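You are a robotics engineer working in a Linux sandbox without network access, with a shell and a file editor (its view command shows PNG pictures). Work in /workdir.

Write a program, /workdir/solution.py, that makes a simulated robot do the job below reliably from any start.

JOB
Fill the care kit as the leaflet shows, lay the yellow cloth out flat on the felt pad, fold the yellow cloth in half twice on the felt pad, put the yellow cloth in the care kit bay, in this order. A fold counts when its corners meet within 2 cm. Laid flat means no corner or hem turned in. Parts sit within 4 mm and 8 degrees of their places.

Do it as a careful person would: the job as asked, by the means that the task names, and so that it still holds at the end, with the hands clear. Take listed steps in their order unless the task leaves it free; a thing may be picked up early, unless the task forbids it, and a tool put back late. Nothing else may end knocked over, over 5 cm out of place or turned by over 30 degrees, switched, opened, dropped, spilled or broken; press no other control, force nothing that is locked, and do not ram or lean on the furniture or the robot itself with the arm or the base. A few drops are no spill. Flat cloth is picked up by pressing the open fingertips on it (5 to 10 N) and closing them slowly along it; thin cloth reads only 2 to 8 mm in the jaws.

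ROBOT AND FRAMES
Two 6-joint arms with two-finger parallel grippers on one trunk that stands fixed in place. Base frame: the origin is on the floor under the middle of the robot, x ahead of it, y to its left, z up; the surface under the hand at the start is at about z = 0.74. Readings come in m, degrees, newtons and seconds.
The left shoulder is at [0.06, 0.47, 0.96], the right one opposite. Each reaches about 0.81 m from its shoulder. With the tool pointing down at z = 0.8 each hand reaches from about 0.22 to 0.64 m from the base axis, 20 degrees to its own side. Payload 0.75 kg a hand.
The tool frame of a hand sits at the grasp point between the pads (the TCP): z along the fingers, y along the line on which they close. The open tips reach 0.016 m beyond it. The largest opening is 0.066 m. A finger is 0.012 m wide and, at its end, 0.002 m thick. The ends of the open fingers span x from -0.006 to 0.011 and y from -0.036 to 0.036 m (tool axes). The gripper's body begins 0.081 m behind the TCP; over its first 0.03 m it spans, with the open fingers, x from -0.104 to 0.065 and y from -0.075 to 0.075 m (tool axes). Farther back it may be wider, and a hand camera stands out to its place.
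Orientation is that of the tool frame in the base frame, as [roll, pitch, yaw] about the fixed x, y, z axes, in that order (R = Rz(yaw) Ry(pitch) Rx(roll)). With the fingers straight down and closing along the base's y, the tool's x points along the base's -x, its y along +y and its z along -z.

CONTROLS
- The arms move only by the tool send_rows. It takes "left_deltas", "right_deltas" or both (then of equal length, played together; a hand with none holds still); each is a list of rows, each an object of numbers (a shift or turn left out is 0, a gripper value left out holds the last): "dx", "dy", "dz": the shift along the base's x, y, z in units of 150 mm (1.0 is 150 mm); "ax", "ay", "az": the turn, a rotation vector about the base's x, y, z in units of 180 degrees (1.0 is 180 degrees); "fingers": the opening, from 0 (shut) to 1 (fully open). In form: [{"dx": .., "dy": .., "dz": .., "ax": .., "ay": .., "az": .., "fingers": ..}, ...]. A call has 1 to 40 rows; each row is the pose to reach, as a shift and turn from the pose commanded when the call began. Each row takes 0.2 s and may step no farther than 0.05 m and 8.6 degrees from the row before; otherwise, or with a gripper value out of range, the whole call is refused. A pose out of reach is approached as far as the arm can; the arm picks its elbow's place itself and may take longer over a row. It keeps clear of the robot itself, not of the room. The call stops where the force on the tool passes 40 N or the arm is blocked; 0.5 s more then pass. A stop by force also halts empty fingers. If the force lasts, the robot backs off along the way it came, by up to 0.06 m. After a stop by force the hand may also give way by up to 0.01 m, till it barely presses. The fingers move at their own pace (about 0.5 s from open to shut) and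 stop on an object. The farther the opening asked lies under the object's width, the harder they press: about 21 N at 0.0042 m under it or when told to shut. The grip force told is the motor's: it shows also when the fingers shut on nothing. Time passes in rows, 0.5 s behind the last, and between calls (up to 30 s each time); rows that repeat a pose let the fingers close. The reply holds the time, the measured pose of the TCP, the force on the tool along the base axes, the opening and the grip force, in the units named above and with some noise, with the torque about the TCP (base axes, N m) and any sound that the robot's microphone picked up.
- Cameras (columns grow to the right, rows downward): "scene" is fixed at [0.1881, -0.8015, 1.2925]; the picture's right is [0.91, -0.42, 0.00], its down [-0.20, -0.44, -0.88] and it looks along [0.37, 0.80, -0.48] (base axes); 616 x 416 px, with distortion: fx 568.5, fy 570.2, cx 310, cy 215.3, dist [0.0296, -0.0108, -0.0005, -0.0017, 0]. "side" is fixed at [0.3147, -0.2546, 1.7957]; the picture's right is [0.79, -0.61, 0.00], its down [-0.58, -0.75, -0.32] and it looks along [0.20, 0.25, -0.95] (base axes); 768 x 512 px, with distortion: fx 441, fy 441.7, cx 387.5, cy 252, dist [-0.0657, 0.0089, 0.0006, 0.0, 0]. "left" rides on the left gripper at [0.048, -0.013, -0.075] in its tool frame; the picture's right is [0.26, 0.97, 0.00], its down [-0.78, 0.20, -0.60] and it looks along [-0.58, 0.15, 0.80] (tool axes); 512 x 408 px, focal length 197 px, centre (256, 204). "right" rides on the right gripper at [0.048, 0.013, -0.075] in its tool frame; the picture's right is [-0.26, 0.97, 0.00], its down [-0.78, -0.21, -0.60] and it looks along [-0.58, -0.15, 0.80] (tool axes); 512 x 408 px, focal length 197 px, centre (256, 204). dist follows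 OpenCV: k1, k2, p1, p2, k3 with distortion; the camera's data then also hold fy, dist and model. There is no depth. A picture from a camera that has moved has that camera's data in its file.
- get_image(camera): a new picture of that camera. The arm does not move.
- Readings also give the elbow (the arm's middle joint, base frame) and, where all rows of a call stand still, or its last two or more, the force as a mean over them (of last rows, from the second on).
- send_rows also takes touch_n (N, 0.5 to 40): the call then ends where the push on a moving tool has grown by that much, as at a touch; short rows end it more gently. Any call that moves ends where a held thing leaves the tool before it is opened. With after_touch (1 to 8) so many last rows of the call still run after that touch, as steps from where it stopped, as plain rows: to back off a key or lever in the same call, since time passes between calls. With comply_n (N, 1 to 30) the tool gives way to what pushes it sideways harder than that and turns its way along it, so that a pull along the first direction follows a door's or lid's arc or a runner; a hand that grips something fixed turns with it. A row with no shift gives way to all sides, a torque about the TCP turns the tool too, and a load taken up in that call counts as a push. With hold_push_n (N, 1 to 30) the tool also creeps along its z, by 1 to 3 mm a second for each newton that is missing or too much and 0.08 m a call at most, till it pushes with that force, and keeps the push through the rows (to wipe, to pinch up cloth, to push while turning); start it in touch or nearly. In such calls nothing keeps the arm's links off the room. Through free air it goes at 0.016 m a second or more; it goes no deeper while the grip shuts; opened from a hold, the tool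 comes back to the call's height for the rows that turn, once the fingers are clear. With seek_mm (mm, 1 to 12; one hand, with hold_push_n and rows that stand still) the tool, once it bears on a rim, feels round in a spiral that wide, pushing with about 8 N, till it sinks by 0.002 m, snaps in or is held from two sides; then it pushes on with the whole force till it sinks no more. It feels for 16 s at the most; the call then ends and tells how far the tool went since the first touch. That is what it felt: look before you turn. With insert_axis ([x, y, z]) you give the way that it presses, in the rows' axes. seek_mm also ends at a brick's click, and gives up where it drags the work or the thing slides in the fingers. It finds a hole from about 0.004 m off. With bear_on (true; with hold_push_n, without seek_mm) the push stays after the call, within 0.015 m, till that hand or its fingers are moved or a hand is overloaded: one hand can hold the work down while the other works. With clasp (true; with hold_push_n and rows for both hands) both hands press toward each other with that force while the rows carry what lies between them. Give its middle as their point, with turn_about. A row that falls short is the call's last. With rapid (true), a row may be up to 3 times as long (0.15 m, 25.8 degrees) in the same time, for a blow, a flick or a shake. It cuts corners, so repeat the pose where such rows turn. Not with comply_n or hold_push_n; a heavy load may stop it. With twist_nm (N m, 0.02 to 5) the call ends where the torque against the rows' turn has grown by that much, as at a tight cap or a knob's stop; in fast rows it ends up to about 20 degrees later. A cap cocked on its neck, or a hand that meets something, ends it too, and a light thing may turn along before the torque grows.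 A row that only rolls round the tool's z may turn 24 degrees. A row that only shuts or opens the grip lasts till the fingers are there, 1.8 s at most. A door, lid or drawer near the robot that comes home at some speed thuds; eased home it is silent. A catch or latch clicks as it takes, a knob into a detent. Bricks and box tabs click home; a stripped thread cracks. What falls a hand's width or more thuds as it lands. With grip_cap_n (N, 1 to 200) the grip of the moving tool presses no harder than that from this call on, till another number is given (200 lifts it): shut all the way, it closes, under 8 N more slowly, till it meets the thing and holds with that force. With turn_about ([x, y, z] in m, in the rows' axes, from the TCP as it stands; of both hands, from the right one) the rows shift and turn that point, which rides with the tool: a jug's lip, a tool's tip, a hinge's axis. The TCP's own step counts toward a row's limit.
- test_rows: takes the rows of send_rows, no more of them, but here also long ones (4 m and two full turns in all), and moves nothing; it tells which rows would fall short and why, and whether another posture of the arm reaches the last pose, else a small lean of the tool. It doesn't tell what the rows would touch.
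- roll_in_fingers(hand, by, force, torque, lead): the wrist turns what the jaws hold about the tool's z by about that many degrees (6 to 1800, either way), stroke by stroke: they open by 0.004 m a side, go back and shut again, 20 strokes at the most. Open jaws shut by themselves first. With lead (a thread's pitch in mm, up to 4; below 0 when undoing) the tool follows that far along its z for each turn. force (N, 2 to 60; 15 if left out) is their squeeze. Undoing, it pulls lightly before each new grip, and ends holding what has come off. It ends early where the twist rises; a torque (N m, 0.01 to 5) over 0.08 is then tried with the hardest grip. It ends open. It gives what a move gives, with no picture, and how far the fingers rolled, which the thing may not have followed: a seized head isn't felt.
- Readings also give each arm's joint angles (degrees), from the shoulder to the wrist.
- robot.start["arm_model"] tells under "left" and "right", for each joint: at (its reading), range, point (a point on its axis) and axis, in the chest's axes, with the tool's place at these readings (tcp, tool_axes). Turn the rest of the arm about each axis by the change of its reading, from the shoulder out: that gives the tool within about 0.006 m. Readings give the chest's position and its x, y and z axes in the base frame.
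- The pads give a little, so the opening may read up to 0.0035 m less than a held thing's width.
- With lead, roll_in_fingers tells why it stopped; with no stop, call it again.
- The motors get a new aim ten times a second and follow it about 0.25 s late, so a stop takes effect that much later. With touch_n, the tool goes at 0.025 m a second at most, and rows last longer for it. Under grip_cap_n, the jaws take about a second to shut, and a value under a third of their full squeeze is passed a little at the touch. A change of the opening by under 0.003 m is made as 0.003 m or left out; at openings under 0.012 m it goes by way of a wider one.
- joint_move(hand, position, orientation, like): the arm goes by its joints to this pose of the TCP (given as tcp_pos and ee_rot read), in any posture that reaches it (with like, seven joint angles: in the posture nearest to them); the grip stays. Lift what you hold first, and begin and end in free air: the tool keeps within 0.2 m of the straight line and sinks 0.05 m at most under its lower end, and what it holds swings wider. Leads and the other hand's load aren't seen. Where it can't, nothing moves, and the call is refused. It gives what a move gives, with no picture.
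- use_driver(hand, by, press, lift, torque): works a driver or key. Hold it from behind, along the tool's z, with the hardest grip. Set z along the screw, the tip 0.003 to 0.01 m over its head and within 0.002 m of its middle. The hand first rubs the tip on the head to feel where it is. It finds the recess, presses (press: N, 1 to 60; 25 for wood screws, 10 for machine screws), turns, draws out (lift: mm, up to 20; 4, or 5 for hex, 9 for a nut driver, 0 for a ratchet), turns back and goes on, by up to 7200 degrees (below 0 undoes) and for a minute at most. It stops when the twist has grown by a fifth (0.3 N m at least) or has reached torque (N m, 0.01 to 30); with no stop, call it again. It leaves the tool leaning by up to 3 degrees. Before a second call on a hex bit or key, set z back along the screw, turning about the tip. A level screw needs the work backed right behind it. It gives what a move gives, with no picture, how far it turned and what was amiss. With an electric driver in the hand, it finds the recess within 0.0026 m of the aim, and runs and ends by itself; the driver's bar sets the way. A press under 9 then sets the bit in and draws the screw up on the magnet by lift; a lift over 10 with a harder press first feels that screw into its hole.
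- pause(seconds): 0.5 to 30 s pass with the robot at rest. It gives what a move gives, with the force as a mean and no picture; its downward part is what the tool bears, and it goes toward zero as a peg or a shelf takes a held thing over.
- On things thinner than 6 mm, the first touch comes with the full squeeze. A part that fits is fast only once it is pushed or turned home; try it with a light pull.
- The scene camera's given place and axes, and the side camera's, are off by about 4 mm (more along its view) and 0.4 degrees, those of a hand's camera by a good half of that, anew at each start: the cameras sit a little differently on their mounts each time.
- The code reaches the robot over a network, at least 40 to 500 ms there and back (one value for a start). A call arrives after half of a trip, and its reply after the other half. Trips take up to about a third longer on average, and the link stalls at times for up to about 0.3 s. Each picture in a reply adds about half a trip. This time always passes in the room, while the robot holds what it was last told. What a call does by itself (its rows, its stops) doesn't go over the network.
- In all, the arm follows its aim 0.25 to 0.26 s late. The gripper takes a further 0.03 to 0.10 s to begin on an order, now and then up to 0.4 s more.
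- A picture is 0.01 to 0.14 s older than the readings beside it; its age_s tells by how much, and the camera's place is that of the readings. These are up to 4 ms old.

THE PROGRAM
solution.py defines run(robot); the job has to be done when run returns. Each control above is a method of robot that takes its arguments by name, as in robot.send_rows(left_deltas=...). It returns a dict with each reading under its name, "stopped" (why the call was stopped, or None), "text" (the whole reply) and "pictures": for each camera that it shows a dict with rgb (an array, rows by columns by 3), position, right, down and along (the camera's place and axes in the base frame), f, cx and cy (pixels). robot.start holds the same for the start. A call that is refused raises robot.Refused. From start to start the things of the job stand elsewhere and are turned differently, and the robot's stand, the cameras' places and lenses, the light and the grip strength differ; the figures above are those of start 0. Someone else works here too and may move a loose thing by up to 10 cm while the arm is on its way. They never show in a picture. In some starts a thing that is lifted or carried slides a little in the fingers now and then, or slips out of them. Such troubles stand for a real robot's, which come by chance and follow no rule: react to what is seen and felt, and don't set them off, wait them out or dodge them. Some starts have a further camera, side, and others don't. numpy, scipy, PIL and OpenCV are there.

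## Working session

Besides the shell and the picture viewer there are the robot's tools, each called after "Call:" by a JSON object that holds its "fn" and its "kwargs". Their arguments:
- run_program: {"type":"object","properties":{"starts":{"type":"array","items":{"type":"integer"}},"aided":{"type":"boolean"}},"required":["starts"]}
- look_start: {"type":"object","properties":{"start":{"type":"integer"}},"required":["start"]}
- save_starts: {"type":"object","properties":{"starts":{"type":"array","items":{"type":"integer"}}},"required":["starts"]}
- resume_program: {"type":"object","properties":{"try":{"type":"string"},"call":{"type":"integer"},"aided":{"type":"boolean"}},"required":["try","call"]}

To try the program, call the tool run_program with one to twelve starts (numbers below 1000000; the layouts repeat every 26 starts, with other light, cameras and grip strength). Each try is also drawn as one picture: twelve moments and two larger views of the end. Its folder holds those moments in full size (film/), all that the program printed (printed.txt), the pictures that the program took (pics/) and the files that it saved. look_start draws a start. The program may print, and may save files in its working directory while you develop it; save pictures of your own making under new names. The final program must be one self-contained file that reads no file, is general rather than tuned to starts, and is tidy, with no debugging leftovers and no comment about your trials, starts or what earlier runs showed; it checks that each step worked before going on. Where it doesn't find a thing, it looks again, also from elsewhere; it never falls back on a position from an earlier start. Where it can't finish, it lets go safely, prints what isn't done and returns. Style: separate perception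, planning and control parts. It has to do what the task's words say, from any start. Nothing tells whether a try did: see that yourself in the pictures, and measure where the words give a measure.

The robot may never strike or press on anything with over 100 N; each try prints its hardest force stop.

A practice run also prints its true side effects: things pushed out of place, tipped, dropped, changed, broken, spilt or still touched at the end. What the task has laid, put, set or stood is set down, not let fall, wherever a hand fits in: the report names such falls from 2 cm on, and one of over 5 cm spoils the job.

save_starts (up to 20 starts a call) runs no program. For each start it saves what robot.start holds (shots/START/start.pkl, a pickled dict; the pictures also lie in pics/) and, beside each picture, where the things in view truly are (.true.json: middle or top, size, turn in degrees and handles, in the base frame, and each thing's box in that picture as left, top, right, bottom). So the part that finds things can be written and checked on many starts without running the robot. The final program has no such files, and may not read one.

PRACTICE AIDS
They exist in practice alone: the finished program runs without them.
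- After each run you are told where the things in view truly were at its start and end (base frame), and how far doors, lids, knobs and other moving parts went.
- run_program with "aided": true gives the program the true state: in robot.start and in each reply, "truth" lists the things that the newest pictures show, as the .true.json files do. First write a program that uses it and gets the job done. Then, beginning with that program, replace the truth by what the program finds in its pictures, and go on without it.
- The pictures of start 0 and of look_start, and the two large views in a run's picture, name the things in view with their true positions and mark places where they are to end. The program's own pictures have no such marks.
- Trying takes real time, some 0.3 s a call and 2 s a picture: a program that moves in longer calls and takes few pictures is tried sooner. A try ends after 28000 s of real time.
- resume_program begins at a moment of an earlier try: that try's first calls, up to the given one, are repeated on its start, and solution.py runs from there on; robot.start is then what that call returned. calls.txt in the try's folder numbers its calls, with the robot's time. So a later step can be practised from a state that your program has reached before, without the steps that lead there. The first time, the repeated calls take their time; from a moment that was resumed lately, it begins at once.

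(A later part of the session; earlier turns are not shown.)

View /workdir/view/a.png

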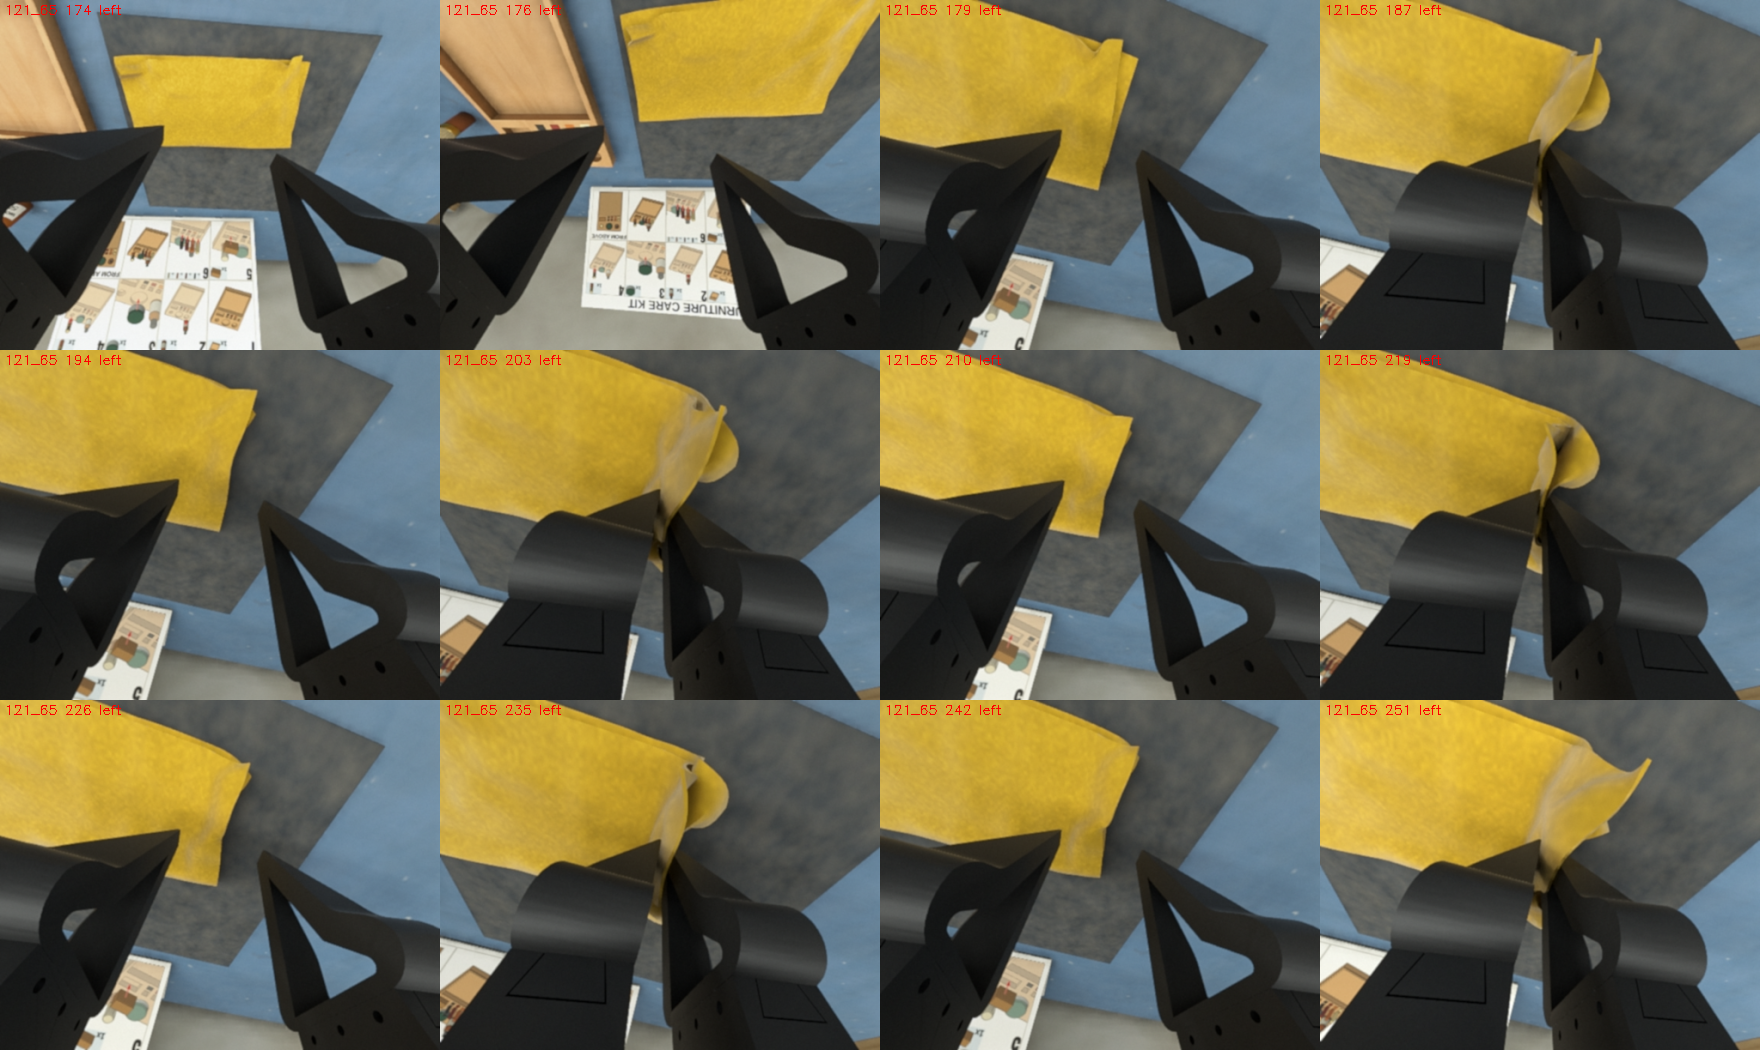

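```bash
cd /workdir/dev; wc -l src/*.py; cat src/g_cloth.py
```

```text
   196 src/a_geometry.py
   295 src/b_models.py
   664 src/c_perception.py
   175 src/c_sight.py
   243 src/d_planning.py
   316 src/d_zcloth.py
   175 src/e_control.py
   234 src/e_zcloth.py
   369 src/f_job.py
   282 src/g_cloth.py
    23 src/h_run.py
  2972 total


# ======================================================================================
# The job: the cloth
# ======================================================================================


class ClothWork:
    """Looks at the cloth, takes the one step that its state asks for, and looks again.

    `stage` is the last state that was seen on the pad: None, or the number of folds."""

    PATIENCE = 2400     # seconds

    def __init__(self, job):
        self.job, self.scene = job, job.scene
        self.left, self.right = self.arms = job.arms
        self.hands = Pinches(job.scene, job.travel)
        self.around, self.stage, self.unravelled, self.flattened, self.drawn = None, None, 0, 0, False
        self.stowed = False

    @property
    def pad(self):
        pose = self.scene.things["pad"].pose
        return upright(*pose.p[:2], FELT, wrap(pose.yaw, np.pi))

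    @property
    def bay(self):
        pose = self.scene.things["tray"].pose @ upright(*BAY.centre, BAY.bottom)
        return upright(*pose.p, wrap(pose.yaw, np.pi / 2))

    def on_pad(self, x=0.0, y=0.0, yaw=0.0):
        """A pose relative to where the middle of the flat cloth's near hem is to lie."""
        return self.pad @ upright(*(np.array([0.014 + x, 0.016 + CLOTH_SIDE / 2 + y]) - PAD.solids[0].half), 0, yaw)

    def off_pad(self, cloth):
        """A shift toward where all of the cloth is well on the pad, first away from the tray; none if it lies on it."""
        points, half = self.pad.local(cloth.outline)[:, :2], np.array(PAD.solids[0].half)
        if (np.abs(points) < half - 0.001).all():
            return np.zeros(3)
        ahead, aside = np.maximum(0, 0.012 - half - points.min(0)) - np.maximum(0, points.max(0) + 0.012 - half)
        return self.pad.R @ [ahead * (aside < 0.03), aside, 0]

    def view(self, arm, target, distance):
        """A view from above, square to the table, with the other hand blanked out."""
        other = self.job.other(arm)
        turn = -15 - bearing(target - arm.kin.shoulder) / DEG if arm is self.left else 0
        view = self.job.look_at(arm, target, distance, turn, -5, alone=other not in self.hands.grips)
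        view.hide_arm(other)
        return view

    def look(self, around, distance=0.5):
        """The cloth, from as many views as it takes to see all of it."""
        views, places = [], [around, self.pad.p, self.pad.p - [0.22, 0, 0], self.bay.p]
        while places and len(views) < 5:
            place = places.pop(0)
            arm = self.right if place[1] < self.bay.p[1] + 0.07 else self.left
            arm = self.job.other(arm) if arm in self.hands.grips else arm
            views.append(self.view(arm, place, distance))
            if views[-1].registered["tray"] is False and not self.hands.grips:
                self.job.find_tray()
            cloth = Cloth(views, self.scene)
            if cloth.found and (not cloth.cut.any() or self.hands.grips or len(views) == 5):
                SHOW(cloth, views)
                return cloth
            if cloth.found:
                places.insert(0, cloth.outline[cloth.cut].mean(0))
        raise Mishap("the cloth is not found")

    def finish(self):
        """Works till the cloth lies folded in the bay, or the time for it is up."""
        deadline = self.job.clock + self.PATIENCE
        while not self.stowed and self.job.clock < deadline:
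            try:
                self.step()
            except Mishap as mishap:
                LOG("MISHAP", mishap)
                self.put_down()

    def step(self):
        """Sees whether the cloth lies folded in the bay, and otherwise brings it a step nearer to that."""
        if self.around is None:
            self.around = self.pad.p
            self.scene.table_edge = table_edge(self.view(self.left, self.pad.p - [0.25, 0, 0], 0.4))
        cloth = self.look(self.around, 0.5 if self.stage is None else 0.36)
        self.around, folds = cloth.middle, cloth.folds()
        if folds is None or (folds > 0 and (self.stage is None or folds > self.stage + 1)):
            self.stage = None
            self.open_up(cloth)
        elif folds == 0 and self.stage != 0 and self.off_pad(cloth).any():
            self.slide(cloth, self.off_pad(cloth))
        elif folds == 2 and cloth.beyond(self.bay, BAY.half) < 0.012:
            self.stowed = True
        else:
            self.stage = folds
            (self.fold_once, self.fold_again, self.stow)[folds](cloth)

    def lay(self, lay, wish):
        """Lifts the cloth, draws it taut if both hands hold it, and lays it down in the lane nearest to a wished one."""
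        hands, both = self.hands, len(self.hands.grips) == 2
        span = np.clip(hands.span - 0.005, 0.12, 0.3) * both
        lane = lay.lane(self.scene, self.arms, hands.grips, span, wish)
        self.around = lane.apply([np.mean(lay.area, axis=0)[0], 0, 0])
        top = lay.stops(lane, hands.grips, span)[0]
        hands.carry([halfway(hands.now(), top), top], pace=0.035)
        if both:
            span = hands.stretch(self.left, self.right)
            lane = lay.lane(self.scene, self.arms, hands.grips, span, wish)
            hands.carry(lay.stops(lane, hands.grips, span)[:1])
        self.job.link.call("pause", seconds=0.5)
        hands.carry(lay.stops(lane, hands.grips, span)[1:])
        return lane

    def put_down(self):
        """Lets go of the cloth, after lowering it if it hangs."""
        hands = self.hands
        for arm in [arm for arm in hands.grips if not hands.holds(arm)]:
            hands.release(arm, push=0)
        with suppress(Mishap):
            for arm in [arm for arm in self.arms if hands.grips and arm not in hands.grips]:
                self.job.park(arm)
            if any(spot.p[2] > FELT + 0.15 for spot in hands.now().values()):
                self.lay(TRIANGLE if len(hands.grips) == 2 else TRAIL, self.on_pad(-0.06))
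        with suppress(Mishap):
            if any(spot.p[2] > FELT + 0.04 for spot in hands.now().values()):
                hands.carry([{arm: spot.raised(FELT + 0.03 - spot.p[2]) for arm, spot in hands.now().items()}])
        hands.release(*hands.grips, push=0)

    def slide(self, cloth, shift):
        """One stroke that draws the flat cloth along, by the edge or the corner that leads."""
        box, sides = cloth.box()
        way = unit(self.pad.R.T @ shift)
        handle = way / np.max(np.abs(way[:2]) / (sides / 2 - 0.025))
        start = box.apply(handle - way * 0.035 * np.abs(np.sin(2 * bearing(way))))
        stroke = unit(shift) * min(np.linalg.norm(shift) + 0.01, 0.15)
        LOG("  slide", start.round(3), shift.round(3), round(box.yaw / DEG))
        self.hands.slide(self.left, cloth, start, start + stroke)
        self.around = cloth.middle + stroke

    # ---- laying it out

    def open_up(self, cloth):
        """Draws a nearly flat cloth back, which unrolls what is turned under; lays it by two open corners; or unravels it."""
        nearly_flat = cloth.area > 0.85 * CLOTH_SIDE ** 2
        if nearly_flat and self.scene.from_tray(cloth.outline).min() < -0.005:
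            return self.slide(cloth, self.off_pad(cloth) * [0, 1, 0] + [0, 0.02, 0])
        pair = near_corners(cloth, self.right, self.left, self.scene)
        leeway = min(cloth.outline[:, 0].min() - max(self.scene.table_edge, 0.19) - 0.02, 0.09)
        if nearly_flat and not self.drawn and leeway > 0.04 and all(corner.flaw < 1.3 for corner in cloth.quadrangle()[::3]):
            self.drawn = True
            return self.slide(cloth, np.array([-leeway, 0, 0]))
        if pair and self.flattened < 3:
            self.flattened += 1
            self.hands.pinch(pair)
            return self.lay_flat()
        self.unravel(cloth)
        self.lay_flat()

    def unravel(self, cloth):
        """Passes from hold to hold, till the hands have two neighbouring corners."""
        self.unravelled, self.flattened = self.unravelled + 1, 0
        self.hands.pinch({self.left: first_pinch(cloth, self.left, self.scene, self.unravelled)})
        self.take_lowest()
        for _ in range(4):
            self.take_apex()
            for _ in range(3):
                is_open, is_spread = self.take_neighbour()
                if is_open:
                    return
                if not is_spread:
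                    break
        raise Mishap("no two neighbouring corners are found")

    def take_lowest(self):
        """Trails the cloth down from the left hand; the right hand takes the end that lands first."""
        for lay in (TRAIL, SHORT_TRAIL):
            self.job.park(self.right)
            lane = self.lay(lay, upright(0.28, 0, TABLE, 82 * DEG))
            for last in (False, True):
                tip = self.look(lane.apply([0.08, 0, 0]), 0.28).tip(-lane.R[:, 0])
                LOG("  tip", lane.local(tip.point).round(2), round(tip.flaw, 1), round(pinch_cost(self.right, tip, self.scene), 1))
                if pinch_cost(self.right, tip, self.scene) < 25:
                    return self.hands.pinch({self.right: tip})
                short = 0.12 - lane.local(tip.point)[0]
                if last or short < 0.02:
                    break
                self.hands.carry([{self.left: self.hands.now()[self.left].shifted(lane.R[:, 0] * short)}])
        raise Mishap("the end of the cloth is out of reach")

    def take_apex(self):
        """Lays the cloth down from any two points; the left hand takes the corner that comes to lie open."""
        lane = self.lay(TRIANGLE, self.on_pad(-0.06))
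        self.hands.release(self.left)
        corner = apex(self.look(lane.apply([0.15, 0.03, 0]), 0.36), lane, tip_of(self.right.pose), self.left, self.scene)
        self.hands.pinch({self.left: corner}, turn=135 * DEG)

    def take_neighbour(self):
        """Lays the hem down that hangs from the left hand; the right hand takes its other end.

        Tells whether that was an open corner, and whether the cloth lay spread."""
        lane = self.lay(SLANT, self.on_pad(0, -0.12, 55 * DEG))
        self.hands.release(self.right, push=0)
        spot = self.hands.now()[self.left]
        self.hands.carry([{self.left: spot.shifted(lane.R @ [0.11, 0, -0.025])}])
        cloth = self.look(spot.p - 0.1 * lane.R[:, 0] - 0.05 * UP, 0.28)
        corner = neighbour(cloth, tip_of(self.left.pose), self.right, self.scene)
        LOG("  spread", round(cloth.area / CLOTH_SIDE ** 2, 2), corner is not None)
        self.hands.pinch({self.right: corner or hem_end(cloth, lane, self.right, self.scene)})
        return corner is not None, cloth.area > 0.45 * CLOTH_SIDE ** 2

    def lay_flat(self):
        self.drawn = False
        self.lay(FLAT, self.on_pad())
        self.hands.release(*self.arms)

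    # ---- folding it

    def fold_once(self, cloth):
        """Lifts the near hem, rolls half of the cloth over, and brings the hem down on the other one."""
        spots = hem_spots(cloth, self.scene)
        middle, span = (spots[0].p + spots[1].p) / 2, np.linalg.norm(spots[0].p - spots[1].p)
        if min(scoop_options(self.right.kin, spots[0], self.hands.obstacles, 2 * DEG)[1], default=np.inf) > 20:
            goal = IN_REACH.lane(self.scene, self.arms, self.arms, span, self.on_pad(-0.05))
            return self.slide(cloth, (goal.apply([BITES[1], 0, 0]) - middle) * [1, 1, 0])
        self.hands.scoop(cloth, dict(zip((self.right, self.left), spots)), 1, sides=[-90])
        span, aside = self.hands.span, np.clip(self.on_pad().local(middle)[1], 0, 0.04)
        lane = HALF.lane(self.scene, self.arms, self.arms, span, self.on_pad(0.01, aside))
        self.around = lane.apply([0.07, 0, 0])
        for shortest in (0.262, 0.25):
            self.hands.carry(HALF.stops(lane, self.arms, span))
            if hem := self.lower_hem(lane, shortest):
                over, down = ONTO_HEM.stops(hem, self.arms, span)
                self.hands.carry([over], pace=0.015)
                return self.hands.leave(down)
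        raise Mishap("the lower corners don't lie open")

    def lower_hem(self, lane, shortest):
        """The lane at the middle of the hem that lies; None unless the left hand's camera sees both corners open."""
        ends, aim = [], self.left.pose.R
        for side, turn, lean, tilt in ((1, -85, -20, 5), (-1, -65, 34, 15)):
            self.hands.turn(self.left, lane.R @ rot_y(tilt * DEG) @ tool_rotation(turn * DEG, lean * DEG))
            view = self.scene.look(self.left)
            view.hide_arm(self.right)
            cloth = Cloth([view], self.scene)
            corner = cloth.corner_near(lane.apply([0, side * CLOTH_SIDE / 2, 0]), 0.06)
            LOG("  below", corner and ((lane.local(corner.point) * 1000).round().tolist(), round(float(corner.flaw), 1), TRUE(corner.point), TRUE(cloth.squared(corner, lane))))
            if corner and corner.flaw < 3:
                ends.append(cloth.squared(corner, lane))
        self.hands.turn(self.left, aim)
        if len(ends) < 2 or np.linalg.norm(ends[0] - ends[1]) < shortest:
            return None
        return upright(*np.mean(ends, axis=0)[:2], FELT, bearing(ends[0] - ends[1]) - np.pi / 2)

    def fold_again(self, cloth):
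        """Scoops up the right end of the strip, and turns it over onto the left end."""
        start, stops = arch(cloth, self.scene)
        self.hands.scoop(cloth, {self.left: start}, 2)
        self.hands.carry([{self.left: stop} for stop in stops[:-1]])
        self.hands.leave({self.left: stops[-1]})
        self.around = (cloth.middle + stops[-1].p) / 2

    # ---- stowing it

    def stow(self, cloth):
        """Scoops up the last crease, and draws the folded cloth after it toward the bay and over its rim."""
        near, far = (corner.point for corner in cloth.quadrangle()[:2])
        inward = unit(np.cross(UP, far - near))
        start = nip(self.scene.ground((near + far) / 2 + inward * BITES[4]), bearing(inward))
        arm, stops = drag(start, self.bay, self.right, self.left, self.hands.obstacles)
        LOG("  stow", arm.hand, [self.bay.local(stop.p).round(3).tolist() for stop in stops])
        self.hands.scoop(cloth, {arm: start}, 4)
        self.hands.carry([{arm: stop} for stop in stops], pace=0.015)
        self.hands.release(arm, gap=0.03, push=2)
        self.around = stops[-1].apply([CLOTH_SIDE / 4 - BITES[4], 0, 0])


def SNAP():
    pass


def SHOW(cloth, views):
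    pass
```

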